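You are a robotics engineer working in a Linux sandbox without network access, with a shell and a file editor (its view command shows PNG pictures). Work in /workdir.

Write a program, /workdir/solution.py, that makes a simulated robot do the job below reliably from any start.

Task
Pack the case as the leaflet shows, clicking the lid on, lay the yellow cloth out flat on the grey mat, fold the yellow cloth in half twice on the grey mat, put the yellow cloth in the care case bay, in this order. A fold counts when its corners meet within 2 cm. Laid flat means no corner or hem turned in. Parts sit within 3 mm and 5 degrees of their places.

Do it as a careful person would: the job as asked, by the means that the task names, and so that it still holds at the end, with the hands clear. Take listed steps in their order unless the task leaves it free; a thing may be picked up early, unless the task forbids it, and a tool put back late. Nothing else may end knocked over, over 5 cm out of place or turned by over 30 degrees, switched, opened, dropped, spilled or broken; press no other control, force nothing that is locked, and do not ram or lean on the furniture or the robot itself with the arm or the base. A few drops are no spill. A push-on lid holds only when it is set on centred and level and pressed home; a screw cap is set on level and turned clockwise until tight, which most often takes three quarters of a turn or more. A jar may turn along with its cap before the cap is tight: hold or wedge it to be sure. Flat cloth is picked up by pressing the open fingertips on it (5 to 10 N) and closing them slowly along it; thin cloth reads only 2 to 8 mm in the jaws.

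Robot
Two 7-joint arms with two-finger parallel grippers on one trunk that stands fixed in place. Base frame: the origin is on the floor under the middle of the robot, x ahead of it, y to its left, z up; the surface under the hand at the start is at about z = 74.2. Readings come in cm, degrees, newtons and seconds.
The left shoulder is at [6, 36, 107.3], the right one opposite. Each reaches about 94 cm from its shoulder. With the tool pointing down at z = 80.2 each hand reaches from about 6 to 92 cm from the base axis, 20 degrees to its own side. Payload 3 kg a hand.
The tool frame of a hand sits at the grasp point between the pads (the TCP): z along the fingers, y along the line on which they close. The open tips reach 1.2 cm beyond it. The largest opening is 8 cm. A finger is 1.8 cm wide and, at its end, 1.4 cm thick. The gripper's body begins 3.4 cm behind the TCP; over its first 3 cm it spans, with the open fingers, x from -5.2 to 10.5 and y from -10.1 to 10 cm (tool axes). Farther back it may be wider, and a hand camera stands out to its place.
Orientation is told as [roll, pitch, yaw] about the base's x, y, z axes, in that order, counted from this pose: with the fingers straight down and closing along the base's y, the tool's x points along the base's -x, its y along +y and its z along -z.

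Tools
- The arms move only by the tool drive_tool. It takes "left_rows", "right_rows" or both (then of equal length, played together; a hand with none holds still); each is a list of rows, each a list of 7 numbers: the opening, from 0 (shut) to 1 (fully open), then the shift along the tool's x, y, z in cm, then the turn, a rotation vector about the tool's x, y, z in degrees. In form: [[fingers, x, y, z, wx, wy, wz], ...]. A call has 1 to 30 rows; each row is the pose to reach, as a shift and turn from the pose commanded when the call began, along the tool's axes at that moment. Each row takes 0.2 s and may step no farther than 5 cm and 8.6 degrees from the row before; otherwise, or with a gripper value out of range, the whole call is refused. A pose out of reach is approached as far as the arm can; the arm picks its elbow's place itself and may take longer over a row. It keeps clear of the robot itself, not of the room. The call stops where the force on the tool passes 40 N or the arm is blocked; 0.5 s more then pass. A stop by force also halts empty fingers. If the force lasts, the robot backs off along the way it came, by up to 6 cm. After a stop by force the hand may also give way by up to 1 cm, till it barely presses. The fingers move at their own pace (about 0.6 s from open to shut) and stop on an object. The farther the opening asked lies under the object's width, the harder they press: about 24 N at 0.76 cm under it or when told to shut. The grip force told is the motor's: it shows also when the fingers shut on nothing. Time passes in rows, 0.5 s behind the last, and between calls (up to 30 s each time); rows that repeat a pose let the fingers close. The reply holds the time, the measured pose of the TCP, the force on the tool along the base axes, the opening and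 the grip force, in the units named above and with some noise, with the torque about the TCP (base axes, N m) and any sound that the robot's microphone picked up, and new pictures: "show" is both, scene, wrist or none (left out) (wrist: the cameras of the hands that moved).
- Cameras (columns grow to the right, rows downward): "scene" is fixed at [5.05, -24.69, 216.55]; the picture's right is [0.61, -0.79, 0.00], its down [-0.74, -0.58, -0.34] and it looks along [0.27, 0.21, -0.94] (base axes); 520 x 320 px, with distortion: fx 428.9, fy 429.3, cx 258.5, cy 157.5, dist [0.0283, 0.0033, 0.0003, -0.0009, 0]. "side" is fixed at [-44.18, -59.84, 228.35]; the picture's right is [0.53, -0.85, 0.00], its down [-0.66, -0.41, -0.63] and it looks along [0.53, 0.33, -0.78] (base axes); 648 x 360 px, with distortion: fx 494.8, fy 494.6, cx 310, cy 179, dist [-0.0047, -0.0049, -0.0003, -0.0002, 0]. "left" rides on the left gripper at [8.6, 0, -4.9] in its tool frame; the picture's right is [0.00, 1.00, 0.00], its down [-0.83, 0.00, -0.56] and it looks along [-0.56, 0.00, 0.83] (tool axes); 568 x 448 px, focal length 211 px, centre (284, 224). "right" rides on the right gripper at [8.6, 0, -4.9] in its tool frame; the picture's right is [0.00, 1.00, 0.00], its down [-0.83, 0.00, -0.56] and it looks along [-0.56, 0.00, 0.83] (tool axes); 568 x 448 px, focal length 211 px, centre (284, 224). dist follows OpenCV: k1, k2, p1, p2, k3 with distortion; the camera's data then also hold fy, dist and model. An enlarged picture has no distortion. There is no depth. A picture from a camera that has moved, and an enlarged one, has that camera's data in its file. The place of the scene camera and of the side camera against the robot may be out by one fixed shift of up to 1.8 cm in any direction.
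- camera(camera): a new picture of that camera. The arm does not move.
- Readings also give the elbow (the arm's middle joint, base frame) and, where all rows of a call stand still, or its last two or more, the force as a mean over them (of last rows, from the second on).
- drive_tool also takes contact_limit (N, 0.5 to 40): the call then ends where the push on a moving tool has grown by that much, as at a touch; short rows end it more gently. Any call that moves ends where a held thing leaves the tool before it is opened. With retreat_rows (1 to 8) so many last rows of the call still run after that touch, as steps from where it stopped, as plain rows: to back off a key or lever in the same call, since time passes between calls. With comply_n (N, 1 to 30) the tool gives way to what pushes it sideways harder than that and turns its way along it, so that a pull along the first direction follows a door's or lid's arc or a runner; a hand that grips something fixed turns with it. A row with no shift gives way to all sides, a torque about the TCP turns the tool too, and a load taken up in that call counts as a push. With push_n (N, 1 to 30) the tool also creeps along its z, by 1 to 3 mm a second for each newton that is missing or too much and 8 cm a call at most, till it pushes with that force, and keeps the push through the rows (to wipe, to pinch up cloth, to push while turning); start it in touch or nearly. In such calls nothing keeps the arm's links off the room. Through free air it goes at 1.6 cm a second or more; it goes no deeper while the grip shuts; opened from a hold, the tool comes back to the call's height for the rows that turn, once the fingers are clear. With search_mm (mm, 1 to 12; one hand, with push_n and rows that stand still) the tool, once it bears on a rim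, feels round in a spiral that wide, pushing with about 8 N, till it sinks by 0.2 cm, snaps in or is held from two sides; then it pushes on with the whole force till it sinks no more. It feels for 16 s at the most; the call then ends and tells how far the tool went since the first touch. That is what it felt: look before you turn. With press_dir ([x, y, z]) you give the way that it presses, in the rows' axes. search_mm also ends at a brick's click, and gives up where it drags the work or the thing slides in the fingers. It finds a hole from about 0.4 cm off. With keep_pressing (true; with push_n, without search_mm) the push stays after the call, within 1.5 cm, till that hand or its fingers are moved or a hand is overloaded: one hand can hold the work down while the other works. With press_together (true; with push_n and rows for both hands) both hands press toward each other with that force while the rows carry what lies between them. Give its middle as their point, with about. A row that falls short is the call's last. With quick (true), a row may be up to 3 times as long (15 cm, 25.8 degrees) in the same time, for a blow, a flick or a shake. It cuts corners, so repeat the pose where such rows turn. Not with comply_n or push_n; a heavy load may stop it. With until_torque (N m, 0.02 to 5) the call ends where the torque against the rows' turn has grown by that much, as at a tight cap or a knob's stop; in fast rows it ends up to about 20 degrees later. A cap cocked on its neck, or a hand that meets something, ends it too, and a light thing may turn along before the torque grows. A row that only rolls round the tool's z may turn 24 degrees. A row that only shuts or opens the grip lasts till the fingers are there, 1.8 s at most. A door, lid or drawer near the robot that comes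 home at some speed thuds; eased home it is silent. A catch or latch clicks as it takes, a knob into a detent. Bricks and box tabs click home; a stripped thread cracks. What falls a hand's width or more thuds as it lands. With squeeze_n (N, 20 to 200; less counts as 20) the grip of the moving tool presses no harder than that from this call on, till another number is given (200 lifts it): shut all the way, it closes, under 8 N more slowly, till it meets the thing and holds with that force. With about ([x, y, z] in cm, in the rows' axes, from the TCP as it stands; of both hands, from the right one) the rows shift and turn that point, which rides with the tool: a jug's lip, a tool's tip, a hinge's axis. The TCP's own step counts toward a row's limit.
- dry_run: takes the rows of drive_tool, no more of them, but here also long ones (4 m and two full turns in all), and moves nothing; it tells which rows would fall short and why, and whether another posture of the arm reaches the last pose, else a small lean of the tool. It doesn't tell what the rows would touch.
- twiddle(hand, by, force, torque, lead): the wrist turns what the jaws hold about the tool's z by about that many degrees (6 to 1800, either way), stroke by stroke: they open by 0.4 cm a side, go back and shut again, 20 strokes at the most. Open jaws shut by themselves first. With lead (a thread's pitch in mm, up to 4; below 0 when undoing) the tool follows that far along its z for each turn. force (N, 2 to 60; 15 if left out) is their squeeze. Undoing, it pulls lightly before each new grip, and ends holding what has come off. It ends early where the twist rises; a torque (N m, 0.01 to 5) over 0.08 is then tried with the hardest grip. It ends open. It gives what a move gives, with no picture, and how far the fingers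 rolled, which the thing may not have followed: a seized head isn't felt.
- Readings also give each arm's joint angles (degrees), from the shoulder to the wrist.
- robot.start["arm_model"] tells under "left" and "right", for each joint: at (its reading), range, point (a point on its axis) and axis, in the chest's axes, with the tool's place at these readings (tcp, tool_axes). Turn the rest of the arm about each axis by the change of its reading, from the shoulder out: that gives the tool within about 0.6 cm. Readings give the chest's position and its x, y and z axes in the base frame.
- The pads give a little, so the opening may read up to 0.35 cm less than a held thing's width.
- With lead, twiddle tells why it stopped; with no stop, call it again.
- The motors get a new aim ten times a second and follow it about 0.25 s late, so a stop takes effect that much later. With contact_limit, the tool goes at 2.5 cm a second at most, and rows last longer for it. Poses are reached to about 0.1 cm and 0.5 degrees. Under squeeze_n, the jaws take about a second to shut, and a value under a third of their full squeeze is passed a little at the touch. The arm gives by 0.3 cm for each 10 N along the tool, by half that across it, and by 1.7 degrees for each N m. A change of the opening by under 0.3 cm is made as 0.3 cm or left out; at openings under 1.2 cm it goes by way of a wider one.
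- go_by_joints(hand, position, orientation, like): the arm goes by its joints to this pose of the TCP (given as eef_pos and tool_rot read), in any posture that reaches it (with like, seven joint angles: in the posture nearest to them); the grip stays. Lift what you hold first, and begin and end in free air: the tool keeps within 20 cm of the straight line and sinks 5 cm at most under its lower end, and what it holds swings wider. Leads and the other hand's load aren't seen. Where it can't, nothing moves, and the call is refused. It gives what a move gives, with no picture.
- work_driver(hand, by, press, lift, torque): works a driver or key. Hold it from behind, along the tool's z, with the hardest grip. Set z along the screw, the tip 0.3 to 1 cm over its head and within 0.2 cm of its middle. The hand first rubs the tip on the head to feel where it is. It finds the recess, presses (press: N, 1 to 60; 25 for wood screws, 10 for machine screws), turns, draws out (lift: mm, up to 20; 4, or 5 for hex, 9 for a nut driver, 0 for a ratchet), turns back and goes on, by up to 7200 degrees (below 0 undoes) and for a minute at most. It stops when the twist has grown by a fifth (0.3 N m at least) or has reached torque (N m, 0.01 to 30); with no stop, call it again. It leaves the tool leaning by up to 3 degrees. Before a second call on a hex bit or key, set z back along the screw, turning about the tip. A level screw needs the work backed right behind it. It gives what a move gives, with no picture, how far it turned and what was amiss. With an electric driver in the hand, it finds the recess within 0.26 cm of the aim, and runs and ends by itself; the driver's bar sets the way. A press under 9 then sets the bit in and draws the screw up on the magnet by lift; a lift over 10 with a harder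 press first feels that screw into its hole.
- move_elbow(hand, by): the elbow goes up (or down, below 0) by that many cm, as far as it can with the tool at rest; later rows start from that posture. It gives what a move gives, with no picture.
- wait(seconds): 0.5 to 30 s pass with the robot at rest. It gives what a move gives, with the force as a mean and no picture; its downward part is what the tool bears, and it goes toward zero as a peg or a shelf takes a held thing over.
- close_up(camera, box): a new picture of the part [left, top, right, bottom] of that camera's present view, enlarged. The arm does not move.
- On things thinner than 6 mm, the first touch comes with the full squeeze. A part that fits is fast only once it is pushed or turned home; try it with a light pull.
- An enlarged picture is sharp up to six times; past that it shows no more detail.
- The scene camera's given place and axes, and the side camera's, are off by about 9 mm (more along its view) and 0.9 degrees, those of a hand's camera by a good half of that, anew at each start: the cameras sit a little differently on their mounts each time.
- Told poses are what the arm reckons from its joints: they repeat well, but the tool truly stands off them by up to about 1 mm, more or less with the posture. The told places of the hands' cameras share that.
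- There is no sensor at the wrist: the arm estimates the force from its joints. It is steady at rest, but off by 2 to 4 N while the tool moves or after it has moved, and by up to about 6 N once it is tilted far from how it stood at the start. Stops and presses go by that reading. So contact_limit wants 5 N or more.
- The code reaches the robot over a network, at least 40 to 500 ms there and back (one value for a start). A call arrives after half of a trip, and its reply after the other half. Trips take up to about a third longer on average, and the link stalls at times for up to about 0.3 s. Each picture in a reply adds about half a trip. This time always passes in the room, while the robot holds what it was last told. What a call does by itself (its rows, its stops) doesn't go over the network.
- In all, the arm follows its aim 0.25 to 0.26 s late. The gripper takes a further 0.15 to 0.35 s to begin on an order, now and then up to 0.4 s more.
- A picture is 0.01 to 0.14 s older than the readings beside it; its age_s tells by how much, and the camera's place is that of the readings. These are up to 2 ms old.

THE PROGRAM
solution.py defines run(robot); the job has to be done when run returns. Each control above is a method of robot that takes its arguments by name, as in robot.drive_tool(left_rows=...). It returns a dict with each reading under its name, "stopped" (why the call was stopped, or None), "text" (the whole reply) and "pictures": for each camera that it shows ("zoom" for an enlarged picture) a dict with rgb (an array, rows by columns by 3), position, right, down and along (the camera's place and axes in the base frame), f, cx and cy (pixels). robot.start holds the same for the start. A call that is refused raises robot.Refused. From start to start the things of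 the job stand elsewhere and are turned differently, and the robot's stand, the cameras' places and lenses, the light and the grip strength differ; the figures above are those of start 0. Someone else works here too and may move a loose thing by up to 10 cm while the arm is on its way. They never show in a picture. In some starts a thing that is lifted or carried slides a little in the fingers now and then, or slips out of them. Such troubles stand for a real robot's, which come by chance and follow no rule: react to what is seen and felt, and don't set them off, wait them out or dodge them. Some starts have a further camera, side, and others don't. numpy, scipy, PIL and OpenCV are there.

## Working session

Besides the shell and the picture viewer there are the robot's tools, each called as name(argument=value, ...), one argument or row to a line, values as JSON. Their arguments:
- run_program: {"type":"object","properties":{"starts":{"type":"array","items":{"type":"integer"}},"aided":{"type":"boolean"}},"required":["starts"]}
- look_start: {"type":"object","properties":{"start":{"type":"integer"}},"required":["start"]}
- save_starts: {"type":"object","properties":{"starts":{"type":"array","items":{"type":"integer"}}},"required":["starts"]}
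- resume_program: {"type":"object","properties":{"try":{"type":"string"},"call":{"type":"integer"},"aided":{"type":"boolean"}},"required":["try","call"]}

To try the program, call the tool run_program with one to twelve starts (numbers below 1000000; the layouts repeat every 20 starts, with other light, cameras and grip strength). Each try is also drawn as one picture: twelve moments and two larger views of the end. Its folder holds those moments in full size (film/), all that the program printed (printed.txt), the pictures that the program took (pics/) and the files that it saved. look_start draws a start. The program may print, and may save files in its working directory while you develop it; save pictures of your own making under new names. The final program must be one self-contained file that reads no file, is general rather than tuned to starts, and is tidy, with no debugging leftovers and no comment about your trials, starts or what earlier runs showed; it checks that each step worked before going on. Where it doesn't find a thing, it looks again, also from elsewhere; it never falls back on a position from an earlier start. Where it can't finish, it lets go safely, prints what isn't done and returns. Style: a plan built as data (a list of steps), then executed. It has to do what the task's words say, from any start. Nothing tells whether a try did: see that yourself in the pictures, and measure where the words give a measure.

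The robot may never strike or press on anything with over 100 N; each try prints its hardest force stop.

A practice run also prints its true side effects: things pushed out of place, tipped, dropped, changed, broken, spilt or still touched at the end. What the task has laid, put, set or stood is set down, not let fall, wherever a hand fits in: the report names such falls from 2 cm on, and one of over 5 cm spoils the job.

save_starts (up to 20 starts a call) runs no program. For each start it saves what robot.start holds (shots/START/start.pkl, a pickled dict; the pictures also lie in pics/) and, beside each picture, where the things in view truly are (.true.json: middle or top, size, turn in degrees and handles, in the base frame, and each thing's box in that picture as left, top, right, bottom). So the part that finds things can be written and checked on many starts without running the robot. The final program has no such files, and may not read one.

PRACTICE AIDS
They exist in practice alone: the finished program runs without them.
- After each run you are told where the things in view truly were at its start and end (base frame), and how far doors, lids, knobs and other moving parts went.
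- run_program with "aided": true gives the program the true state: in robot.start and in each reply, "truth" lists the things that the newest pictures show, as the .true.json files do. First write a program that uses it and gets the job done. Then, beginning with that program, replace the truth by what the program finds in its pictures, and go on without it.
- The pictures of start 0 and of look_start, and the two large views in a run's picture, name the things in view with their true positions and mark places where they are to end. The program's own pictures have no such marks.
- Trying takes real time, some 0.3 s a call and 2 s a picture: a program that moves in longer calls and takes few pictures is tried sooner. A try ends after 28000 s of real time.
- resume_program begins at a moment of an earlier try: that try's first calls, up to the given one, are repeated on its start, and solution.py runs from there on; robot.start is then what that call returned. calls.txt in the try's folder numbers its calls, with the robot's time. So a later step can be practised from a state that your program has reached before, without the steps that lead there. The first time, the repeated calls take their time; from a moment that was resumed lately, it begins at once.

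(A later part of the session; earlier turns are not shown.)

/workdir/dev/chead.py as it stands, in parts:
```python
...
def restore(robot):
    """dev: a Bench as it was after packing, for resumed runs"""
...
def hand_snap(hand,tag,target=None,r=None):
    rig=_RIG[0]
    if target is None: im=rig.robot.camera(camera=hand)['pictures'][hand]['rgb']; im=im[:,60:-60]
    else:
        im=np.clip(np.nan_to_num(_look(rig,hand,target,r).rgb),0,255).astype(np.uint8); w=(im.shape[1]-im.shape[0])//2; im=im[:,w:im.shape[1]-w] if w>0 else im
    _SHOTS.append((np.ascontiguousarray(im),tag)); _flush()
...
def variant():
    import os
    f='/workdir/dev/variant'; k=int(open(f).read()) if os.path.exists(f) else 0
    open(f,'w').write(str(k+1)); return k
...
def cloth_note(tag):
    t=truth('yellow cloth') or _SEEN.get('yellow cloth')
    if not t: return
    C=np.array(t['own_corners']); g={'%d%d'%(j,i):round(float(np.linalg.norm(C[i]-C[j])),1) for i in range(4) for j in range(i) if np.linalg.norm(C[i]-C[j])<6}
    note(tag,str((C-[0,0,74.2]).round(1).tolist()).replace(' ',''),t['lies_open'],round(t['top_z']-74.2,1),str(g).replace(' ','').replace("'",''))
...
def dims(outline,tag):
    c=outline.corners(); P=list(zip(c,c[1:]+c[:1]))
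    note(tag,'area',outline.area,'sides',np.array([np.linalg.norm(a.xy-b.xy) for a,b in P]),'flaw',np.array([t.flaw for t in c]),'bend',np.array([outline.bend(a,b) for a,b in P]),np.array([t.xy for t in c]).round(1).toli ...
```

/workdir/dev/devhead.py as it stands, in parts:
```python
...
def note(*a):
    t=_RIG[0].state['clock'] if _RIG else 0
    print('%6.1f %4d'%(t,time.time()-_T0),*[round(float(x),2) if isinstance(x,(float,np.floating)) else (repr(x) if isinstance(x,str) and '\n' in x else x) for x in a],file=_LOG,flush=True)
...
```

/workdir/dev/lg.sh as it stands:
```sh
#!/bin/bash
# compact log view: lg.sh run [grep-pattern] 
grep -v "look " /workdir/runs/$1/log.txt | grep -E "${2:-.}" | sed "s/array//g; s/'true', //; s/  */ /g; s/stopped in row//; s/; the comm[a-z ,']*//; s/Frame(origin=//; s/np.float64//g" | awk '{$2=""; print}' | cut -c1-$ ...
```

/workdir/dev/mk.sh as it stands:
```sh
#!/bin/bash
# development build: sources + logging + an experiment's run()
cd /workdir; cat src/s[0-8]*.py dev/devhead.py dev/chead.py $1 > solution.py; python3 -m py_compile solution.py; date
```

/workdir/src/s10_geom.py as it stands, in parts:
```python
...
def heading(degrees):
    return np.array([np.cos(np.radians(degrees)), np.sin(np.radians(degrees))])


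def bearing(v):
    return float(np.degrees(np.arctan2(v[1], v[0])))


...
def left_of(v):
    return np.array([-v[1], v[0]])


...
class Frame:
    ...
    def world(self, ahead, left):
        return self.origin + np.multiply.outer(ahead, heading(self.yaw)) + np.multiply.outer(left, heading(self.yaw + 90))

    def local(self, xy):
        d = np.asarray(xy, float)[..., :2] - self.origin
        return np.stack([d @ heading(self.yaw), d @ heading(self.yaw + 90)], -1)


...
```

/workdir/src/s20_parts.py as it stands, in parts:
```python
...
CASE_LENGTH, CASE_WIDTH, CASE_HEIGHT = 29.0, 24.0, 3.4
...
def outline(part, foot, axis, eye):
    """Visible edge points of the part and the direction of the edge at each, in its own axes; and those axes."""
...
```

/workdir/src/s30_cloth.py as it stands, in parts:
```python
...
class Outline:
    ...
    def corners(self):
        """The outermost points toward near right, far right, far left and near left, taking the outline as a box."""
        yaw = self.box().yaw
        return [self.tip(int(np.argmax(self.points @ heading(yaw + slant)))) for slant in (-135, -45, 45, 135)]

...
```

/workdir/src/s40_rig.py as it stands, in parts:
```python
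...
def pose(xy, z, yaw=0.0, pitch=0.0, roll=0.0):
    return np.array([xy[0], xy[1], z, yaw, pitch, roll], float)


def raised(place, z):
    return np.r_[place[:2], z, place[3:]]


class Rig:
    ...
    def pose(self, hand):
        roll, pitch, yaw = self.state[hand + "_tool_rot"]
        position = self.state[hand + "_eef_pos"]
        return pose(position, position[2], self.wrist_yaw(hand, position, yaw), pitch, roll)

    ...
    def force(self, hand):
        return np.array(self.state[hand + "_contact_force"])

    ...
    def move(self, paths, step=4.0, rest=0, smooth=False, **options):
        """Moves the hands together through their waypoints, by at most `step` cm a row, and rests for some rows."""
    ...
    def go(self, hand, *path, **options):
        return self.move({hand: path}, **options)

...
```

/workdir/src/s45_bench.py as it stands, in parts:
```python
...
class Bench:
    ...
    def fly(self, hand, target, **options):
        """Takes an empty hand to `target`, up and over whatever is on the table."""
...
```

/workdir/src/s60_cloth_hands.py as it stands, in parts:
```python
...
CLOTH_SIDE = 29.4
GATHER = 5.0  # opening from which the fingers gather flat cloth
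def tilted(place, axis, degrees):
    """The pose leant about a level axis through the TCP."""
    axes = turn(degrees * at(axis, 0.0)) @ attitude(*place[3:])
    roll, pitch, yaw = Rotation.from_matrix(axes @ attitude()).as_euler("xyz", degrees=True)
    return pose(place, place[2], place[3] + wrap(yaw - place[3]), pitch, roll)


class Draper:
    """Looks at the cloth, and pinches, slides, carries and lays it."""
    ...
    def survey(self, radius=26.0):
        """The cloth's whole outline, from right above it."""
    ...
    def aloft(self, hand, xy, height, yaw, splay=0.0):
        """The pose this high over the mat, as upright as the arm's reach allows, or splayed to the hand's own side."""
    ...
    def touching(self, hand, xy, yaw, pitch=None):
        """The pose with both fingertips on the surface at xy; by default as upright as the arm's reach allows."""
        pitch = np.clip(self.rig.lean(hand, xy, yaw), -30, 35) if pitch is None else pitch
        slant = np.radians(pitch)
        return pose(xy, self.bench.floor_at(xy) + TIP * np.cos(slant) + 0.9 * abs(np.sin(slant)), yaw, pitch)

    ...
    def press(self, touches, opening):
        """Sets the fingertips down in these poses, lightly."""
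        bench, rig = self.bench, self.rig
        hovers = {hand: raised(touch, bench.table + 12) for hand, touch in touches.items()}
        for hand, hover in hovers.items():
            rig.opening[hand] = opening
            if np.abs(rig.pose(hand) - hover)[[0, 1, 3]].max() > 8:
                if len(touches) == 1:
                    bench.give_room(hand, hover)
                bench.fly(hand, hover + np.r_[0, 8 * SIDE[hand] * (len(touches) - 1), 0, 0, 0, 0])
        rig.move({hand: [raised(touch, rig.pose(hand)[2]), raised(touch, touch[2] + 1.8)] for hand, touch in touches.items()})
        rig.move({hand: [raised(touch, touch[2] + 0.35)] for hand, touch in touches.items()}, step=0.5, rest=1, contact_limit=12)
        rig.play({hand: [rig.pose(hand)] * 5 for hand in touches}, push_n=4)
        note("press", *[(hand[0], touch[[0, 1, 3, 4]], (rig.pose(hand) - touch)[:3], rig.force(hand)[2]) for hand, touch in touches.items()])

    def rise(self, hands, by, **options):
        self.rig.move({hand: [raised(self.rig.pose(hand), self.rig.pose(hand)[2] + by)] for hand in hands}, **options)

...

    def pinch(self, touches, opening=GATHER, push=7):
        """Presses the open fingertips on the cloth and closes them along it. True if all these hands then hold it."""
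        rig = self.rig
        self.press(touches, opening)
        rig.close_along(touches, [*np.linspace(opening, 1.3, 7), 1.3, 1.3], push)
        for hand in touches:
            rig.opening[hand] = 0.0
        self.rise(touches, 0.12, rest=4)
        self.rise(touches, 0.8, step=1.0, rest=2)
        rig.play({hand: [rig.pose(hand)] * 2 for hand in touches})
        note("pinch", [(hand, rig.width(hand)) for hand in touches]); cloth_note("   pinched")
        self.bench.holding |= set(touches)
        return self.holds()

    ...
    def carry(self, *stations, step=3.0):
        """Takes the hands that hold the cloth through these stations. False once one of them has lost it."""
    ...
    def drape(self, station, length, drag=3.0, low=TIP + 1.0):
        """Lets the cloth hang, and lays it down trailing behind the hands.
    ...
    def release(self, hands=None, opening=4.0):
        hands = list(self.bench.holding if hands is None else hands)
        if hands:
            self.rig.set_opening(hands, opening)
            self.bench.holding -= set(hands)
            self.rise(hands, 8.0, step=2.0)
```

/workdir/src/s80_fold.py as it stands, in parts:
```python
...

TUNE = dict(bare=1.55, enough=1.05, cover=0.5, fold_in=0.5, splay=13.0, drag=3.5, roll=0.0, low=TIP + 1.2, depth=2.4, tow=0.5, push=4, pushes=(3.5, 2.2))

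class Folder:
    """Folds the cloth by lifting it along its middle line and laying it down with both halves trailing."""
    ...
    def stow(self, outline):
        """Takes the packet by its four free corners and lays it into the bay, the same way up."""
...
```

resume_program(
  try="053_start0",
  call=308,
  aided=true,
)

```text
start 0: the program ran to its end; ended at 630 s after 8 calls; force stops 1, the hardest at 40 N; side effects: none; picture: runs/054_start0/film.png
truly, at the start (base frame, cm): polish bottle middle [37.8, 37.2, 78.4], turned -79.0 degrees; wax tin middle [44.9, 41.0, 75.8], turned 169.0 degrees; rouge stick middle [46.4, 23.5, 77.0], turned -100.0 degrees; wax brush middle [54.3, 19.7, 77.8], turned 28.0 degrees; red lid middle [35.2, 18.0, 74.6], turned -126.0 degrees; yellow cloth middle [58.6, 31.5, 75.8], its own corners [[55.6, 42.4, 74.1], [55.5, 33.3, 74.1], [69.1, 23.7, 74.1], [48.5, 27.6, 74.1]], 30% lying open; grey mat top [51.0, -3.5, 74.2], turned -90.0 degrees; care case bay top [44.1, -36.0, 74.6], turned -90.0 degrees; pine care case middle [48.0, -36.0, 75.7], turned -90.0 degrees; leaflet middle [79.4, -28.9, 87.3], turned -107.0 degrees
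truly, at the end (base frame, cm): polish bottle middle [58.0, -27.4, 78.9], turned -80.0 degrees; wax tin middle [58.1, -33.9, 76.4], turned -42.0 degrees; rouge stick middle [58.0, -40.1, 77.6], turned -100.0 degrees; wax brush middle [58.0, -44.9, 78.4], turned -22.0 degrees; red lid middle [58.1, -33.9, 77.9], turned -126.0 degrees; yellow cloth middle [44.2, -36.2, 75.5], its own corners [[36.4, -29.9, 74.7], [37.1, -29.7, 74.7], [39.0, -30.0, 74.7], [36.7, -29.9, 74.8]], 24% lying open; grey mat top [51.0, -3.5, 74.2], turned -90.0 degrees; care case bay top [44.1, -36.0, 74.6], turned -90.0 degrees; pine care case middle [48.0, -36.0, 75.7], turned -90.0 degrees; leaflet middle [79.4, -28.9, 87.3], turned -107.0 degrees
```

resume_program(
  try="053_start0",
  call=308,
  aided=true,
)

```text
start 0: the program ran to its end; ended at 635 s after 9 calls; force stops 0; side effects: none; picture: runs/055_start0/film.png
truly, at the start (base frame, cm): polish bottle middle [37.8, 37.2, 78.4], turned -79.0 degrees; wax tin middle [44.9, 41.0, 75.8], turned 169.0 degrees; rouge stick middle [46.4, 23.5, 77.0], turned -100.0 degrees; wax brush middle [54.3, 19.7, 77.8], turned 28.0 degrees; red lid middle [35.2, 18.0, 74.6], turned -126.0 degrees; yellow cloth middle [58.6, 31.5, 75.8], its own corners [[55.6, 42.4, 74.1], [55.5, 33.3, 74.1], [69.1, 23.7, 74.1], [48.5, 27.6, 74.1]], 30% lying open; grey mat top [51.0, -3.5, 74.2], turned -90.0 degrees; care case bay top [44.1, -36.0, 74.6], turned -90.0 degrees; pine care case middle [48.0, -36.0, 75.7], turned -90.0 degrees; leaflet middle [79.4, -28.9, 87.3], turned -107.0 degrees
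truly, at the end (base frame, cm): polish bottle middle [58.0, -27.4, 78.9], turned -80.0 degrees; wax tin middle [58.1, -33.9, 76.4], turned -42.0 degrees; rouge stick middle [58.0, -40.1, 77.6], turned -100.0 degrees; wax brush middle [58.0, -44.9, 78.4], turned -22.0 degrees; red lid middle [58.1, -33.9, 77.9], turned -126.0 degrees; yellow cloth middle [42.9, -37.2, 75.6], its own corners [[34.6, -31.6, 75.5], [36.6, -31.1, 74.6], [37.3, -31.9, 75.4], [34.9, -32.0, 75.8]], 25% lying open; grey mat top [51.0, -3.5, 74.2], turned -90.0 degrees; care case bay top [44.1, -36.0, 74.6], turned -90.0 degrees; pine care case middle [48.0, -36.0, 75.7], turned -90.0 degrees; leaflet middle [79.4, -28.9, 87.3], turned -107.0 degrees
```

```bash
cd /workdir && dev/lg.sh 054_start0 . 190; dev/lg.sh 055_start0 . 190; cat dev/sheet.py | head -20; python3 dev/sheet.py 4 320 054_start0 055_start0
```

```text
616.8  restored 009_start0 ([50.92, -3.45]), yaw=0.0)
624.9  press ('r', ([ 42.25, -34.85, 45. , 0. ]), ([0. , 0.02, 0.38]), (3.5))
624.9  pressed [[36.2,-30.2,0.5],[37.1,-29.8,0.5],[39.0,-30.0,0.4],[36.3,-30.2,0.6]] 0.22 3.5 {01:1.0,02:2.8,12:1.9,03:0.1,13:0.9,23:2.7}
629.7  end area 203.34 sides [13.95 14.22 14.68 11.34] flaw [1.14 0.62 0.89 0.4 ] bend [1.63 0.56 0.59 0.5 ] [[37.0, -41.3], [50.7, -44.1], [51.2, -29.9], [36.6, -30.0]]
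629.7  end [[36.4,-29.9,0.5],[37.1,-29.7,0.5],[39.0,-30.0,0.5],[36.7,-29.9,0.6]] 0.24 3.6 {01:0.7,02:2.6,12:1.9,03:0.3,13:0.5,23:2.3}
616.8  restored 009_start0 ([50.92, -3.45]), yaw=0.0)
625.9  down [[35.3,-31.0,1.4],[36.6,-31.1,0.5],[37.8,-31.4,1.1],[35.3,-31.6,1.9]] 0.23 3.8 {01:1.6,02:2.5,12:1.4,03:0.8,13:2.0,23:2.6}
627.8  spread [[34.6,-31.8,1.3],[36.6,-31.1,0.4],[37.3,-31.9,1.2],[34.7,-32.2,1.6]] 0.25 3.7 {01:2.3,02:2.7,12:1.3,03:0.5,13:2.5,23:2.6}
635.1  end area 207.75 sides [14.38 14.59 14.08 11.33] flaw [1.73 0.54 0.5 1.07] bend [1.47 1.05 0.26 0.43] [[35.7, -43.0], [50.1, -44.3], [48.5, -29.8], [34.5, -31.8]]
635.1  end [[34.6,-31.6,1.3],[36.6,-31.1,0.4],[37.3,-31.9,1.2],[34.9,-32.0,1.6]] 0.25 3.5 {01:2.2,02:2.7,12:1.3,03:0.6,13:2.3,23:2.4}
import sys,cv2,numpy as np,glob
# sheet.py cols size run1 run2 ... : all shots of these runs in one picture
cols,S=int(sys.argv[1]),int(sys.argv[2]); T=[]
for r in sys.argv[3:]:
    for f in sorted(glob.glob('/workdir/runs/%s*/shots.png'%r)):
        im=cv2.imread(f)
        for i in range(im.shape[0]//320):
            for j in range(4):
                t=im[i*320:i*320+320,j*320:j*320+320]
                if t.max()>0:
                    t=cv2.resize(t,(S,S),interpolation=cv2.INTER_AREA); cv2.putText(t,f.split('/')[-2].replace('start',''),(3,S-5),0,0.45,(255,255,255),1); T.append(t)
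T+=[np.zeros((S,S,3),np.uint8)]*(-len(T)%cols)
cv2.imwrite('/workdir/v/s.png',np.vstack([np.hstack(T[i:i+cols]) for i in range(0,len(T),cols)]))
```

View /workdir/v/s.png

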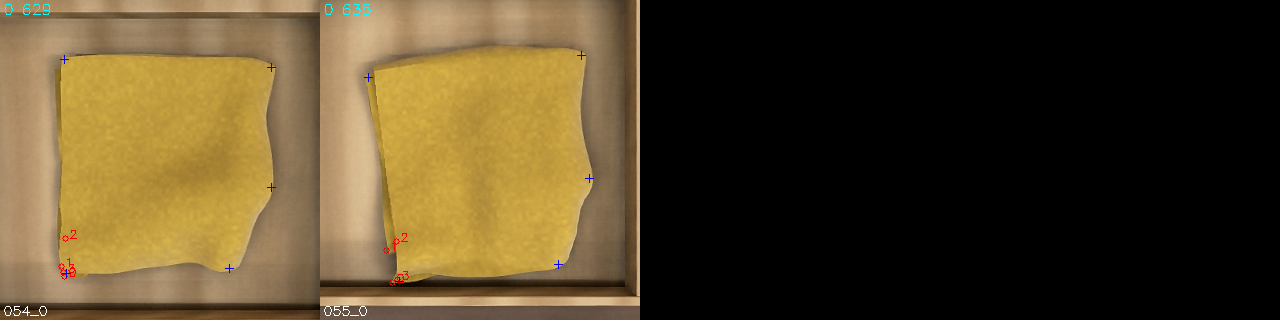

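```bash
cd /workdir && python3 - <<'EOF'
s=open('src/s60_cloth_hands.py').read()
s=s.replace("""raised(touch, touch[2] + 1.8)] for hand, touch in touches.items()})
        rig.move({hand: [raised(touch, touch[2] + 0.35)] for hand, touch in touches.items()}, step=0.5, rest=1, contact_limit=12)""","""raised(touch, touch[2] + 1.8)] for hand, touch in touches.items()})
        rig.move({hand: [raised(touch, touch[2] + 0.35)] for hand, touch in touches.items()}, step=0.3, rest=1, contact_limit=8)""")
open('src/s60_cloth_hands.py','w').write(s)
EOF
cat > dev/c2.py <<'EOF'
TRY='009_start0'
def run(robot):
    bench=restore(robot); dr=Draper(bench); f=Folder(dr); rig=bench.rig; dr.last_seen=bench.mat.origin+[-3,3]
    v=variant(); opening=(4.0,6.5)[v]
    o=dr.survey(14)
    box=o.box(); out=heading(box.yaw+135)
    near=box.local(o.points[np.linalg.norm(o.points-o.corners()[3].xy,axis=1)<6.0]); corner=box.world(near[:,0].min(),near[:,1].max())
    def P(d): 
        t=dr.touching('right',corner-(opening/2-0.9+d)*out,bearing(out)); return raised(t,t[2]+0.15)
    rig.opening['right']=opening
    bench.fly('right',raised(P(-0.8),bench.table+5)); rig.go('right',P(-0.8),step=1.,rest=1)
    for d in (1.5,2.3,3.1):
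        rig.go('right',P(d),step=.5,rest=1); cloth_note('push %.1f'%d); note(rig.force('right'))
        rig.go('right',P(-0.5),step=1.,rest=2); cloth_note('   back')
    dr.rise(['right'],6,step=2.)
    o=dr.survey(14); dims(o,'squared')
    TUNE['depth']=(1.8,2.4)[v]
    if not f.stow(o): return
    o=dr.survey(14); dims(o,'stowed')
EOF
dev/mk.sh dev/c2.py; rm -f dev/variant
```

```text
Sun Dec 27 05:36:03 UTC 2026
```

resume_program(
  try="051_start0",
  call=279,
  aided=true,
)

```text
start 0: the program ran to its end; ended at 644 s after 42 calls; force stops 1, the hardest at 40 N; side effects: none; picture: runs/056_start0/film.png
truly, at the start (base frame, cm): polish bottle middle [37.8, 37.2, 78.4], turned -79.0 degrees; wax tin middle [44.9, 41.0, 75.8], turned 169.0 degrees; rouge stick middle [46.4, 23.5, 77.0], turned -100.0 degrees; wax brush middle [54.3, 19.7, 77.8], turned 28.0 degrees; red lid middle [35.2, 18.0, 74.6], turned -126.0 degrees; yellow cloth middle [58.6, 31.5, 75.8], its own corners [[55.6, 42.4, 74.1], [55.5, 33.3, 74.1], [69.1, 23.7, 74.1], [48.5, 27.6, 74.1]], 30% lying open; grey mat top [51.0, -3.5, 74.2], turned -90.0 degrees; care case bay top [44.1, -36.0, 74.6], turned -90.0 degrees; pine care case middle [48.0, -36.0, 75.7], turned -90.0 degrees; leaflet middle [79.4, -28.9, 87.3], turned -107.0 degrees
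truly, at the end (base frame, cm): polish bottle middle [58.0, -27.4, 78.9], turned -80.0 degrees; wax tin middle [58.1, -33.9, 76.4], turned -42.0 degrees; rouge stick middle [58.0, -40.1, 77.6], turned -100.0 degrees; wax brush middle [58.0, -44.9, 78.4], turned -22.0 degrees; red lid middle [58.1, -33.9, 77.9], turned -126.0 degrees; yellow cloth middle [44.3, -36.9, 76.0], its own corners [[37.6, -28.5, 74.7], [37.1, -31.1, 74.7], [49.0, -29.3, 74.7], [37.2, -29.5, 74.9]], 26% lying open; grey mat top [51.0, -3.5, 74.2], turned -90.0 degrees; care case bay top [44.1, -36.0, 74.6], turned -90.0 degrees; pine care case middle [48.0, -36.0, 75.7], turned -90.0 degrees; leaflet middle [79.4, -28.9, 87.3], turned -107.0 degrees
```

resume_program(
  try="051_start0",
  call=279,
  aided=true,
)

```text
start 0: the program ran to its end; ended at 645 s after 42 calls; force stops 0; side effects: none; picture: runs/057_start0/film.png
truly, at the start (base frame, cm): polish bottle middle [37.8, 37.2, 78.4], turned -79.0 degrees; wax tin middle [44.9, 41.0, 75.8], turned 169.0 degrees; rouge stick middle [46.4, 23.5, 77.0], turned -100.0 degrees; wax brush middle [54.3, 19.7, 77.8], turned 28.0 degrees; red lid middle [35.2, 18.0, 74.6], turned -126.0 degrees; yellow cloth middle [58.6, 31.5, 75.8], its own corners [[55.6, 42.4, 74.1], [55.5, 33.3, 74.1], [69.1, 23.7, 74.1], [48.5, 27.6, 74.1]], 30% lying open; grey mat top [51.0, -3.5, 74.2], turned -90.0 degrees; care case bay top [44.1, -36.0, 74.6], turned -90.0 degrees; pine care case middle [48.0, -36.0, 75.7], turned -90.0 degrees; leaflet middle [79.4, -28.9, 87.3], turned -107.0 degrees
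truly, at the end (base frame, cm): polish bottle middle [58.0, -27.4, 78.9], turned -80.0 degrees; wax tin middle [58.1, -33.9, 76.4], turned -42.0 degrees; rouge stick middle [58.0, -40.1, 77.6], turned -100.0 degrees; wax brush middle [58.0, -44.9, 78.4], turned -22.0 degrees; red lid middle [58.1, -33.9, 77.9], turned -126.0 degrees; yellow cloth middle [45.1, -35.5, 76.0], its own corners [[37.8, -29.7, 74.7], [37.8, -29.9, 74.6], [38.8, -29.9, 75.2], [37.9, -30.4, 74.7]], 20% lying open; grey mat top [51.0, -3.5, 74.2], turned -90.0 degrees; care case bay top [44.1, -36.0, 74.6], turned -90.0 degrees; pine care case middle [48.0, -36.0, 75.7], turned -90.0 degrees; leaflet middle [79.4, -28.9, 87.3], turned -107.0 degrees
```

```bash
cd /workdir && dev/lg.sh 056_start0 'push|back|squ|stow|pinch|laid|STOP' 150; dev/lg.sh 057_start0 'push|back|squ|stow|pinch|laid|STOP' 150; python3 dev/sheet.py 6 240 056_start0 057_start0
```

```text
580.1  push 1.5 [[43.7,6.2,0.1],[44.2,6.2,0.2],[44.1,5.4,0.0],[43.4,5.0,0.2]] 0.24 2.7 {01:0.5,02:0.9,12:0.8,03:1.2,13:1.4,23:0.8}
581.6  back [[43.3,6.6,0.1],[43.8,6.6,0.1],[44.1,5.4,0.1],[43.0,5.5,0.4]] 0.24 2.5 {01:0.5,02:1.4,12:1.2,03:1.2,13:1.4,23:1.1}
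583.7  push 2.3 [[44.0,5.5,0.4],[44.8,5.6,0.1],[44.2,5.3,0.1],[43.8,4.4,0.1]] 0.23 2.8 {01:0.9,02:0.4,12:0.7,03:1.2,13:1.6,23:1.0}
585.4  back [[43.7,6.2,0.1],[44.3,6.0,0.1],[44.1,5.4,0.1],[43.4,5.3,0.1]] 0.24 2.5 {01:0.6,02:0.9,12:0.6,03:0.9,13:1.1,23:0.7}
587.9  push 3.1 [[44.8,5.1,0.1],[45.4,4.9,0.1],[44.9,4.8,0.1],[44.5,4.0,0.1]] 0.24 2.9 {01:0.6,02:0.3,12:0.5,03:1.1,13:1.3,23:0.9}
589.8  back [[43.8,5.8,0.1],[44.3,5.6,0.1],[44.6,5.0,0.1],[43.5,5.0,0.2]] 0.25 2.5 {01:0.5,02:1.1,12:0.7,03:0.9,13:1.0,23:1.1}
597.0  squared area 203.12 sides [13.94 13.89 13.23 13.33] flaw [0.31 0.41 0.3 0.83] bend [0.33 0.95 0.43 0.56] [[42.8, -7.6], [56.7, -8.1], [57.1, 5.
597.0  squared [[43.8,5.8,0.1],[44.3,5.6,0.1],[44.6,5.0,0.1],[43.5,5.0,0.2]] 0.25 2.5 {01:0.5,02:1.1,12:0.7,03:0.9,13:1.0,23:1.1}
614.2  pinch [('right', 0.31)]
614.2  pinched [[43.9,6.0,1.4],[44.4,5.4,0.9],[44.8,5.0,0.9],[44.5,5.2,0.9]] 0.22 3.8 {01:0.9,02:1.4,12:0.6,03:1.1,13:0.2,23:0.4}
634.6  laid [[37.3,-29.0,1.8],[37.9,-29.6,1.3],[49.0,-29.3,0.5],[38.0,-29.8,1.3]] 0.26 5.1 {01:1.0,03:1.2,13:0.2}
643.6  stowed area 222.44 sides [15.55 14.94 18.26 7.24] flaw [2.11 1.36 1.09 0.96] bend [1.96 0.88 2.84 0.36] [[35.4, -35.7], [46.5, -46.6], [55.2, -
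643.6  stowed [[37.6,-28.5,0.5],[37.1,-31.1,0.5],[49.0,-29.3,0.5],[37.2,-29.5,0.7]] 0.26 4.9 {01:2.6,03:1.1,13:1.6}
580.1  push 1.5 [[43.6,6.5,0.1],[44.3,6.5,0.1],[44.1,5.4,0.1],[43.2,5.1,0.3]] 0.25 2.7 {01:0.7,02:1.2,12:1.1,03:1.5,13:1.8,23:1.0}
581.6  back [[43.3,6.6,0.1],[44.0,6.6,0.1],[44.1,5.4,0.1],[43.0,5.3,0.4]] 0.25 2.6 {01:0.7,02:1.4,12:1.2,03:1.4,13:1.7,23:1.1}
583.7  push 2.3 [[43.9,6.1,0.1],[44.7,6.2,0.1],[44.4,5.2,0.1],[43.4,4.5,0.2]] 0.24 2.7 {01:0.8,02:1.0,12:1.0,03:1.7,13:2.1,23:1.2}
585.4  back [[43.4,6.4,0.1],[43.4,6.4,0.1],[44.3,5.3,0.1],[43.0,5.0,0.2]] 0.25 2.5 {01:0.0,02:1.4,12:1.4,03:1.5,13:1.5,23:1.3}
587.9  push 3.1 [[44.7,5.6,0.1],[45.1,5.6,0.1],[44.7,4.9,0.1],[44.1,4.2,0.3]] 0.24 2.7 {01:0.4,02:0.7,12:0.8,03:1.5,13:1.7,23:0.9}
589.8  back [[43.9,5.9,0.1],[44.0,6.0,0.1],[44.7,5.0,0.1],[43.6,4.6,0.4]] 0.25 2.6 {01:0.1,02:1.2,12:1.2,03:1.4,13:1.5,23:1.2}
597.0  squared area 207.17 sides [13.55 14.04 13.86 13.69] flaw [0.22 0.67 0.44 0.31] bend [0.38 1.1 0.3 0.36] [[43.2, -7.8], [56.7, -8.8], [57.9, 5.2
597.0  squared [[43.9,5.9,0.1],[44.0,6.0,0.1],[44.7,5.0,0.1],[43.6,4.6,0.4]] 0.25 2.6 {01:0.1,02:1.2,12:1.2,03:1.4,13:1.5,23:1.2}
615.8  pinch [('right', 0.47)]
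615.8  pinched [[44.5,5.3,1.0],[44.6,5.2,0.7],[45.2,4.7,1.3],[44.9,4.7,1.4]] 0.22 3.7 {01:0.3,02:1.0,12:1.0,03:0.8,13:0.9,23:0.3}
635.6  laid [[37.7,-29.5,1.6],[37.8,-29.5,1.3],[38.4,-30.0,2.0],[38.1,-30.0,2.0]] 0.17 4.9 {01:0.3,02:0.9,12:1.0,03:0.8,13:0.9,23:0.3}
645.0  stowed area 162.3 sides [14.84 15.27 5.84 14.15] flaw [0.23 0.53 3.19 0.54] bend [0.42 1.84 0.38 0.62] [[41.6, -43.6], [55.6, -38.5], [43.9, -2
645.0  stowed [[37.8,-29.7,0.5],[37.8,-29.9,0.4],[38.8,-29.9,1.0],[37.9,-30.4,0.5]] 0.2 4.5 {01:0.2,02:1.1,12:1.2,03:0.7,13:0.5,23:1.1}
```

View /workdir/v/s.png

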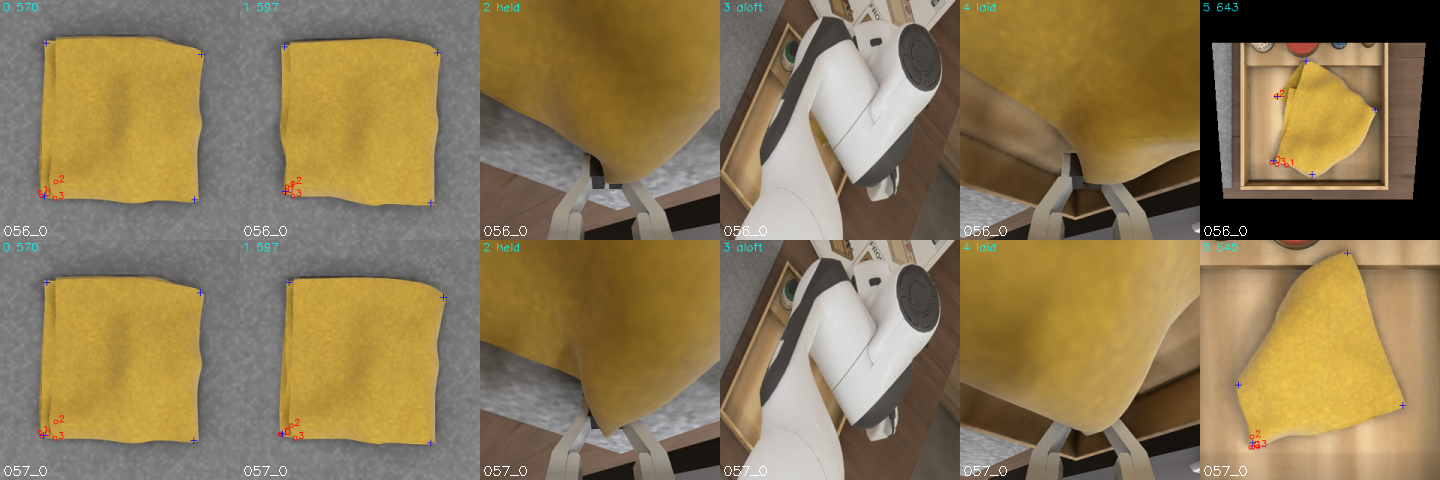

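```bash
cd /workdir && for r in 039 040 041; do echo $r; dev/lg.sh ${r}_start0 'pinch|press|laid|stow|packet|aloft|hung' 170 | tail -8; done; sed -n '/def stow/,/^import pickle/p' runs/041_start0/solution.py | head -40; tail -12 runs/041_start0/solution.py; python3 dev/sheet.py 6 240 040_start0 041_start0
```

```text
039
572.0  packet [[56.1,4.7,0.6],[56.5,2.0,0.1],[58.5,3.1,0.2],[54.8,3.2,0.2]] 0.26 3.5 {01:2.8,02:2.9,12:2.3,03:2.0,13:2.1,23:3.7}
581.0  press ('r', ([44.6 , -4.08, 97.06, 0. ]), ([0.01, 0.02, 0.2 ]), (5.3))
588.0  pinch [('right', 0.2)]
588.0  pinched [[57.4,5.3,0.8],[57.7,2.7,0.0],[59.0,4.2,0.5],[55.3,4.0,0.1]] 0.23 4.1 {01:2.7,02:2.0,12:2.0,03:2.6,13:2.7,23:3.7}
599.6  hung [[52.2,-36.9,0.9],[52.8,-38.3,0.5],[54.8,-31.2,3.1],[51.0,-31.5,3.5]] 0.13 18.3 {01:1.6,23:3.8}
606.1  laid [[52.3,-37.7,1.0],[53.8,-39.7,0.5],[50.2,-28.2,0.5],[42.4,-30.7,1.3]] 0.29 4.9 {01:2.5}
613.1  stowed area 236.72 sides [15.09 18.89 13.95 11.73] flaw [1.84 1.12 0.69 0.64] bend [0.88 3.53 0.76 1.55] [[36.1, -41.0], [50.0, -47.0], [50.4, -28.1], [36.5, -29.3
613.1  stowed [[52.4,-37.7,1.0],[53.9,-39.7,0.5],[50.7,-28.1,0.5],[42.6,-30.8,1.3]] 0.29 5.2 {01:2.5}
040
567.4  packet [[59.3,2.5,0.6],[57.0,3.3,0.1],[57.2,2.8,0.6],[57.2,2.1,0.1]] 0.27 2.8 {01:2.5,02:2.1,12:0.7,03:2.2,13:1.2,23:0.9}
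576.2  press ('r', ([44.88, -3.59, 94.52, 0. ]), ([0.05, 0.05, 0.22]), (2.5))
582.8  pinch [('right', 1.53)]
582.8  pinched [[59.7,2.7,0.7],[57.5,3.5,0.1],[58.3,2.8,0.5],[57.6,2.2,0.1]] 0.23 3.4 {01:2.4,02:1.4,12:1.1,03:2.2,13:1.3,23:1.0}
594.4  hung [[50.6,-31.1,2.4],[52.4,-29.7,5.3],[53.7,-29.7,5.5],[49.9,-31.3,3.7]] 0.08 18.8 {01:3.7,02:4.6,12:1.3,03:1.5,13:3.4,23:4.5}
600.6  laid [[49.1,-30.6,0.5],[49.4,-29.7,0.5],[49.5,-29.8,0.6],[47.2,-32.0,0.5]] 0.22 4.8 {01:0.9,02:0.9,12:0.2,03:2.4,13:3.2,23:3.2}
608.1  stowed area 202.87 sides [13.91 14.46 11.12 14.28] flaw [0.91 1.67 0.25 2.15] bend [1.16 0.39 0.21 1.21] [[35.3, -42.9], [49.1, -44.4], [49.9, -29.9], [38.8, -29.1
608.1  stowed [[49.5,-30.7,0.5],[49.8,-29.8,0.5],[50.1,-29.9,0.5],[47.4,-32.0,0.5]] 0.23 3.5 {01:0.9,02:1.0,12:0.3,03:2.5,13:3.3,23:3.4}
041
570.3  packet [[57.4,5.0,0.4],[57.9,4.1,0.3],[57.9,4.2,0.4],[56.1,2.8,0.1]] 0.25 2.8 {01:1.0,02:0.9,12:0.1,03:2.6,13:2.2,23:2.3}
579.3  press ('r', ([45. , -3.09, 94.36, 0. ]), ([ 0.08, -0.08, 0.25]), (4.8))
587.0  pinch [('right', 0.32)]
587.0  pinched [[58.3,4.9,0.4],[58.8,4.1,0.2],[57.8,4.4,0.6],[56.5,2.9,0.2]] 0.21 4.8 {01:1.0,02:0.7,12:1.1,03:2.7,13:2.6,23:2.0}
598.6  hung [[53.9,-30.2,3.7],[54.2,-31.1,3.6],[55.5,-29.2,7.2],[51.8,-29.3,6.6]] 0.09 20.6 {01:1.0,02:4.0,12:4.3,03:3.7,13:4.2,23:3.7}
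604.9  laid [[50.8,-30.3,1.0],[51.4,-31.8,0.5],[49.5,-30.0,0.9],[47.0,-29.8,0.5]] 0.22 5.2 {01:1.7,02:1.3,12:2.6,03:3.9,13:4.8,23:2.5}
612.1  stowed area 224.67 sides [15.03 14.83 15.58 11.7 ] flaw [1.08 0.26 2.15 1.34] bend [1.25 0.86 0.9 0.76] [[34.4, -40.8], [48.8, -45.0], [50.8, -30.3], [35.3, -29.2]
612.1  stowed [[51.0,-30.2,0.9],[51.6,-31.7,0.5],[50.2,-30.2,0.9],[47.1,-29.8,0.5]] 0.26 3.9 {01:1.7,02:0.8,12:2.1,03:3.9,13:4.9,23:3.2}
    def stow(self, outline):
        """Takes the packet by its back and lays it into the bay, the same way up."""
        draper, bench = self.draper, self.bench
        near_right, _, _, near_left = (corner.xy for corner in outline.corners())
        back, inward = outline.edge((near_right + near_left) / 2)
        yaw = bearing(inward) + 90
        if not draper.pinch({"right": draper.touching("right", back + 1.6 * inward, yaw)}, 5.5, inward / 2):
            return False
        end = bench.case.world(-CASE_LENGTH / 2 + 4.4, 0.0)

        def station(short, height):
            return {"right": draper.aloft("right", end + short * heading(bench.case.yaw), height + 0.4, bench.case.yaw + 90)}

        start = self.rig.pose("right")
        draper.last_seen = bench.case.world(-4.0, 0.0)
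        run = CLOTH_SIDE / 2 - 1.2
        if not draper.carry({"right": draper.aloft("right", start[:2] + 7 * inward, 10.0, yaw)},
                            {"right": draper.aloft("right", start[:2] + 7 * inward, 21.0, yaw)}, station(run, 21.0)):
            return False
        if not draper.drape(station, CLOTH_SIDE / 2 - 0.5, 1.5):
            return False
        cloth_note("   laid")
        draper.release(opening=3.0)
        return True

import pickle, time
    start=hem+2.0*inward
    dr.slide({'left':dr.touching('left',start,bearing(inward))},{'left':start+nud*inward},GATHER); cloth_note('nudged')
    p=hem_view(dr,hem,'nudged'); o2=Outline(p,hem,bench.mat_top+.1,9); h2,i2=o2.edge(hem); note('hem2',h2,i2)
    s=np.radians(14); q=np.radians(-pitch)
    off=(cover-.9) if not pitch else cover+.9*np.cos(q)-TIP*np.sin(q)
    T={'left':dr.touching('left',h2+off*inward,bearing(inward),pitch),'right':dr.touching('right',back+(.5+.9*np.cos(s)-TIP*np.sin(s))*across,bearing(across),-14)}
    ok=dr.pinch(T); hand_snap('left','pinched',rig.pose('left')[:3],7)
    if not ok: return
    if not f.lay_folded(bench.mat.world(-6.0, 1.2), heading(180), {"left": -90, "right": 90},15.0, TUNE["drag"], TUNE["low"], TUNE["roll"]): return
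    o=dr.survey(14); dims(o,'packet')
    if not f.stow(o): return
    o=dr.survey(14); dims(o,'stowed')
```

View /workdir/v/s.png

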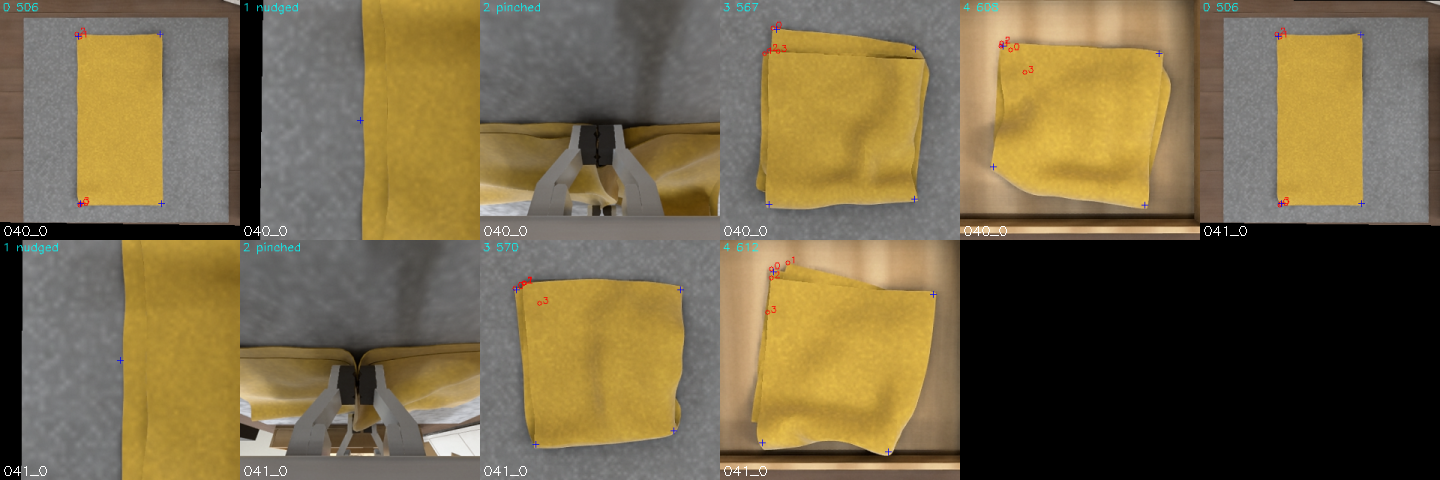

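```bash
cd /workdir && grep close_up runs/056_start0/calls.txt | tail -5 | tr '\n' ';'; python3 - <<'EOF'
s=open('src/s80_fold.py').read()
i=s.index('    def stow(self, outline):')
open('dev/stow_corner.txt','w').write(s[i:])
s=s[:i]+'''    def stow(self, outline):
        """Takes the packet by its open end and lays it into the bay, the same way up."""
        draper, bench, rig = self.draper, self.bench, self.rig
        near_right, _, _, near_left = (corner.xy for corner in outline.corners())
        edge, inward = outline.edge((near_right + near_left) / 2)
        yaw, span = bearing(inward) + 90, TUNE["span"]
        touch = tilted(draper.touching("right", edge + (span / 2 - 0.5) * inward, yaw), left_of(inward), -TUNE["tip"])
        if not draper.pinch({"right": raised(touch, touch[2] + 0.2)}, span, TUNE["push"], inward / 2):
            return False
        hand_snap("right", "held", rig.pose("right")[:3], 8)
        way = heading(bench.case.yaw + 180)
        end = bench.case.world(-CASE_LENGTH / 2 + 6.0, -1.0)

        def station(short, height):
            return {"right": draper.aloft("right", end - short * way, height + 0.4, bench.case.yaw + 90)}

        start = rig.pose("right")
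        draper.last_seen = bench.case.world(-4.0, 0.0)
        length = CLOTH_SIDE / 2 - 2.0
        if not draper.carry({"right": draper.aloft("right", start[:2] + 4 * inward, 9.0, yaw)},
                            {"right": draper.aloft("right", start[:2] + 7 * inward, 20.0, yaw)}, station(length - 1.7, 20.0)):
            return False
        cloth_note("   aloft"); hand_snap("right", "aloft")
        if not draper.drape(station, length, 0.5):
            return False
        cloth_note("   laid")
        hand_snap("right", "laid", rig.pose("right")[:3], 8)
        draper.release(opening=4.0)
        return True
'''
s=s.replace("depth=2.4, tow=0.5, push=4,","span=5.5, tip=3.0, push=5,")
open('src/s80_fold.py','w').write(s)
s=open('src/s60_cloth_hands.py').read()
s=s.replace("def pinch(self, touches, opening=GATHER, push=7):","def pinch(self, touches, opening=GATHER, push=7, shift=(0.0, 0.0)):").replace("1.3, 1.3], push)","1.3, 1.3], push, shift)")
open('src/s60_cloth_hands.py','w').write(s)
EOF
cat > dev/c2.py <<'EOF'
TRY='009_start0'
def run(robot):
    bench=restore(robot); dr=Draper(bench); f=Folder(dr); rig=bench.rig; dr.last_seen=bench.mat.origin+[-1,2.5]
    v=variant(); TUNE.update([dict(span=5.5,tip=3.5),dict(span=7.0,tip=2.0)][v])
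    o=dr.survey(14)
    if not f.stow(o): return
    o=dr.survey(14); dims(o,'stowed')
EOF
dev/mk.sh dev/c2.py; rm -f dev/variant
```

```text
295 597.2 s close_up;305 614.4 s close_up;310 624.2 s close_up;316 634.8 s close_up;321 643.8 s close_up;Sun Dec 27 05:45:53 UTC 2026
```

resume_program(
  try="056_start0",
  call=295,
  aided=true,
)

```text
start 0: the program ran to its end; ended at 640 s after 26 calls; force stops 0; side effects: none; picture: runs/058_start0/film.png
truly, at the start (base frame, cm): polish bottle middle [37.8, 37.2, 78.4], turned -79.0 degrees; wax tin middle [44.9, 41.0, 75.8], turned 169.0 degrees; rouge stick middle [46.4, 23.5, 77.0], turned -100.0 degrees; wax brush middle [54.3, 19.7, 77.8], turned 28.0 degrees; red lid middle [35.2, 18.0, 74.6], turned -126.0 degrees; yellow cloth middle [58.6, 31.5, 75.8], its own corners [[55.6, 42.4, 74.1], [55.5, 33.3, 74.1], [69.1, 23.7, 74.1], [48.5, 27.6, 74.1]], 30% lying open; grey mat top [51.0, -3.5, 74.2], turned -90.0 degrees; care case bay top [44.1, -36.0, 74.6], turned -90.0 degrees; pine care case middle [48.0, -36.0, 75.7], turned -90.0 degrees; leaflet middle [79.4, -28.9, 87.3], turned -107.0 degrees
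truly, at the end (base frame, cm): polish bottle middle [58.0, -27.4, 78.9], turned -80.0 degrees; wax tin middle [58.1, -33.9, 76.4], turned -42.0 degrees; rouge stick middle [58.0, -40.1, 77.6], turned -100.0 degrees; wax brush middle [58.0, -44.9, 78.4], turned -22.0 degrees; red lid middle [58.1, -33.9, 77.9], turned -126.0 degrees; yellow cloth middle [44.9, -36.8, 76.0], its own corners [[37.2, -30.4, 74.7], [40.9, -32.0, 74.7], [41.1, -38.1, 74.7], [37.5, -30.7, 76.1]], 25% lying open; grey mat top [51.0, -3.5, 74.2], turned -90.0 degrees; care case bay top [44.1, -36.0, 74.6], turned -90.0 degrees; pine care case middle [48.0, -36.0, 75.7], turned -90.0 degrees; leaflet middle [79.4, -28.9, 87.3], turned -107.0 degrees
```

resume_program(
  try="056_start0",
  call=295,
  aided=true,
)

```text
start 0: the program ran to its end; ended at 640 s after 26 calls; force stops 0; side effects: none; picture: runs/059_start0/film.png
truly, at the start (base frame, cm): polish bottle middle [37.8, 37.2, 78.4], turned -79.0 degrees; wax tin middle [44.9, 41.0, 75.8], turned 169.0 degrees; rouge stick middle [46.4, 23.5, 77.0], turned -100.0 degrees; wax brush middle [54.3, 19.7, 77.8], turned 28.0 degrees; red lid middle [35.2, 18.0, 74.6], turned -126.0 degrees; yellow cloth middle [58.6, 31.5, 75.8], its own corners [[55.6, 42.4, 74.1], [55.5, 33.3, 74.1], [69.1, 23.7, 74.1], [48.5, 27.6, 74.1]], 30% lying open; grey mat top [51.0, -3.5, 74.2], turned -90.0 degrees; care case bay top [44.1, -36.0, 74.6], turned -90.0 degrees; pine care case middle [48.0, -36.0, 75.7], turned -90.0 degrees; leaflet middle [79.4, -28.9, 87.3], turned -107.0 degrees
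truly, at the end (base frame, cm): polish bottle middle [58.0, -27.4, 78.9], turned -80.0 degrees; wax tin middle [58.1, -33.9, 76.4], turned -42.0 degrees; rouge stick middle [58.0, -40.1, 77.6], turned -100.0 degrees; wax brush middle [58.0, -44.9, 78.4], turned -22.0 degrees; red lid middle [58.1, -33.9, 77.9], turned -126.0 degrees; yellow cloth middle [42.2, -36.1, 75.7], its own corners [[34.6, -30.9, 74.7], [34.6, -31.0, 74.7], [37.2, -30.0, 74.7], [35.0, -31.0, 74.9]], 23% lying open; grey mat top [51.0, -3.5, 74.2], turned -90.0 degrees; care case bay top [44.1, -36.0, 74.6], turned -90.0 degrees; pine care case middle [48.0, -36.0, 75.7], turned -90.0 degrees; leaflet middle [79.4, -28.9, 87.3], turned -107.0 degrees
```

```bash
cd /workdir && for r in 058 059; do dev/lg.sh ${r}_start0 'press|stow|pinch|laid|STOP|aloft|LOST' 150; done; python3 dev/sheet.py 5 280 058_start0 059_start0
```

```text
607.5  press ('r', ([45.32, -1.27, 80.17, 0. ]), ([-0. , 0.01, 0.11]), (1.7))
614.0  pinch [('right', 0.34)]
614.0  pinched [[45.6,5.2,3.9],[44.9,4.6,0.4],[45.5,5.4,0.6],[47.1,4.9,4.3]] 0.23 4.8 {01:3.6,02:3.3,12:1.0,03:1.6,13:4.5,23:4.1}
622.6  aloft [[47.4,-31.3,22.0],[45.3,-35.7,19.8],[43.0,-38.6,2.2],[49.0,-30.5,21.8]] 0.14 22.7 {01:5.3,03:1.8}
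632.2  laid [[37.6,-30.3,4.9],[39.7,-32.2,0.5],[40.9,-38.2,0.4],[39.5,-30.6,4.9]] 0.23 5.1 {01:5.2,03:1.9,13:4.7}
639.4  stowed area 212.91 sides [14.6 14.4 14.35 12.45] flaw [0.26 0.46 0.7 0.5 ] bend [0.34 0.79 0.7 0.21] [[37.1, -43.0], [51.6, -44.3], [51.6, -29.
639.4  stowed [[37.2,-30.4,0.5],[40.9,-32.0,0.5],[41.1,-38.1,0.5],[37.5,-30.7,1.9]] 0.25 3.6 {01:4.0,03:1.5,13:3.9}
607.5  press ('r', ([46.06, -1.41, 80.3 , 0. ]), ([ 0.1 , -0.04, 0.06]), (3.5))
614.0  pinch [('right', 0.59)]
614.0  pinched [[46.3,3.4,1.0],[46.1,2.7,0.1],[46.0,3.6,0.1],[46.8,3.2,1.9]] 0.2 5.5 {01:1.2,02:1.0,12:0.9,03:1.0,13:2.0,23:2.0}
622.6  aloft [[46.9,-32.3,19.3],[46.7,-33.5,18.2],[46.5,-33.2,18.0],[47.4,-32.4,20.0]] 0.09 23.6 {01:1.6,02:1.6,12:0.4,03:0.9,13:2.2,23:2.3}
632.4  laid [[36.8,-31.8,1.2],[36.0,-33.4,0.5],[37.1,-30.9,0.5],[36.8,-32.3,2.1]] 0.2 5.8 {01:1.9,02:1.2,12:2.7,03:1.0,13:2.1,23:2.1}
639.6  stowed area 199.24 sides [13.78 14.97 13.04 11.69] flaw [1.26 0.55 0.7 0.91] bend [0.58 1.26 0.4 1.19] [[35.6, -42.5], [49.3, -43.3], [47.3, -2
639.6  stowed [[34.6,-30.9,0.5],[34.6,-31.0,0.5],[37.2,-30.0,0.5],[35.0,-31.0,0.7]] 0.23 3.5 {01:0.1,02:2.8,12:2.8,03:0.5,13:0.4,23:2.4}
```

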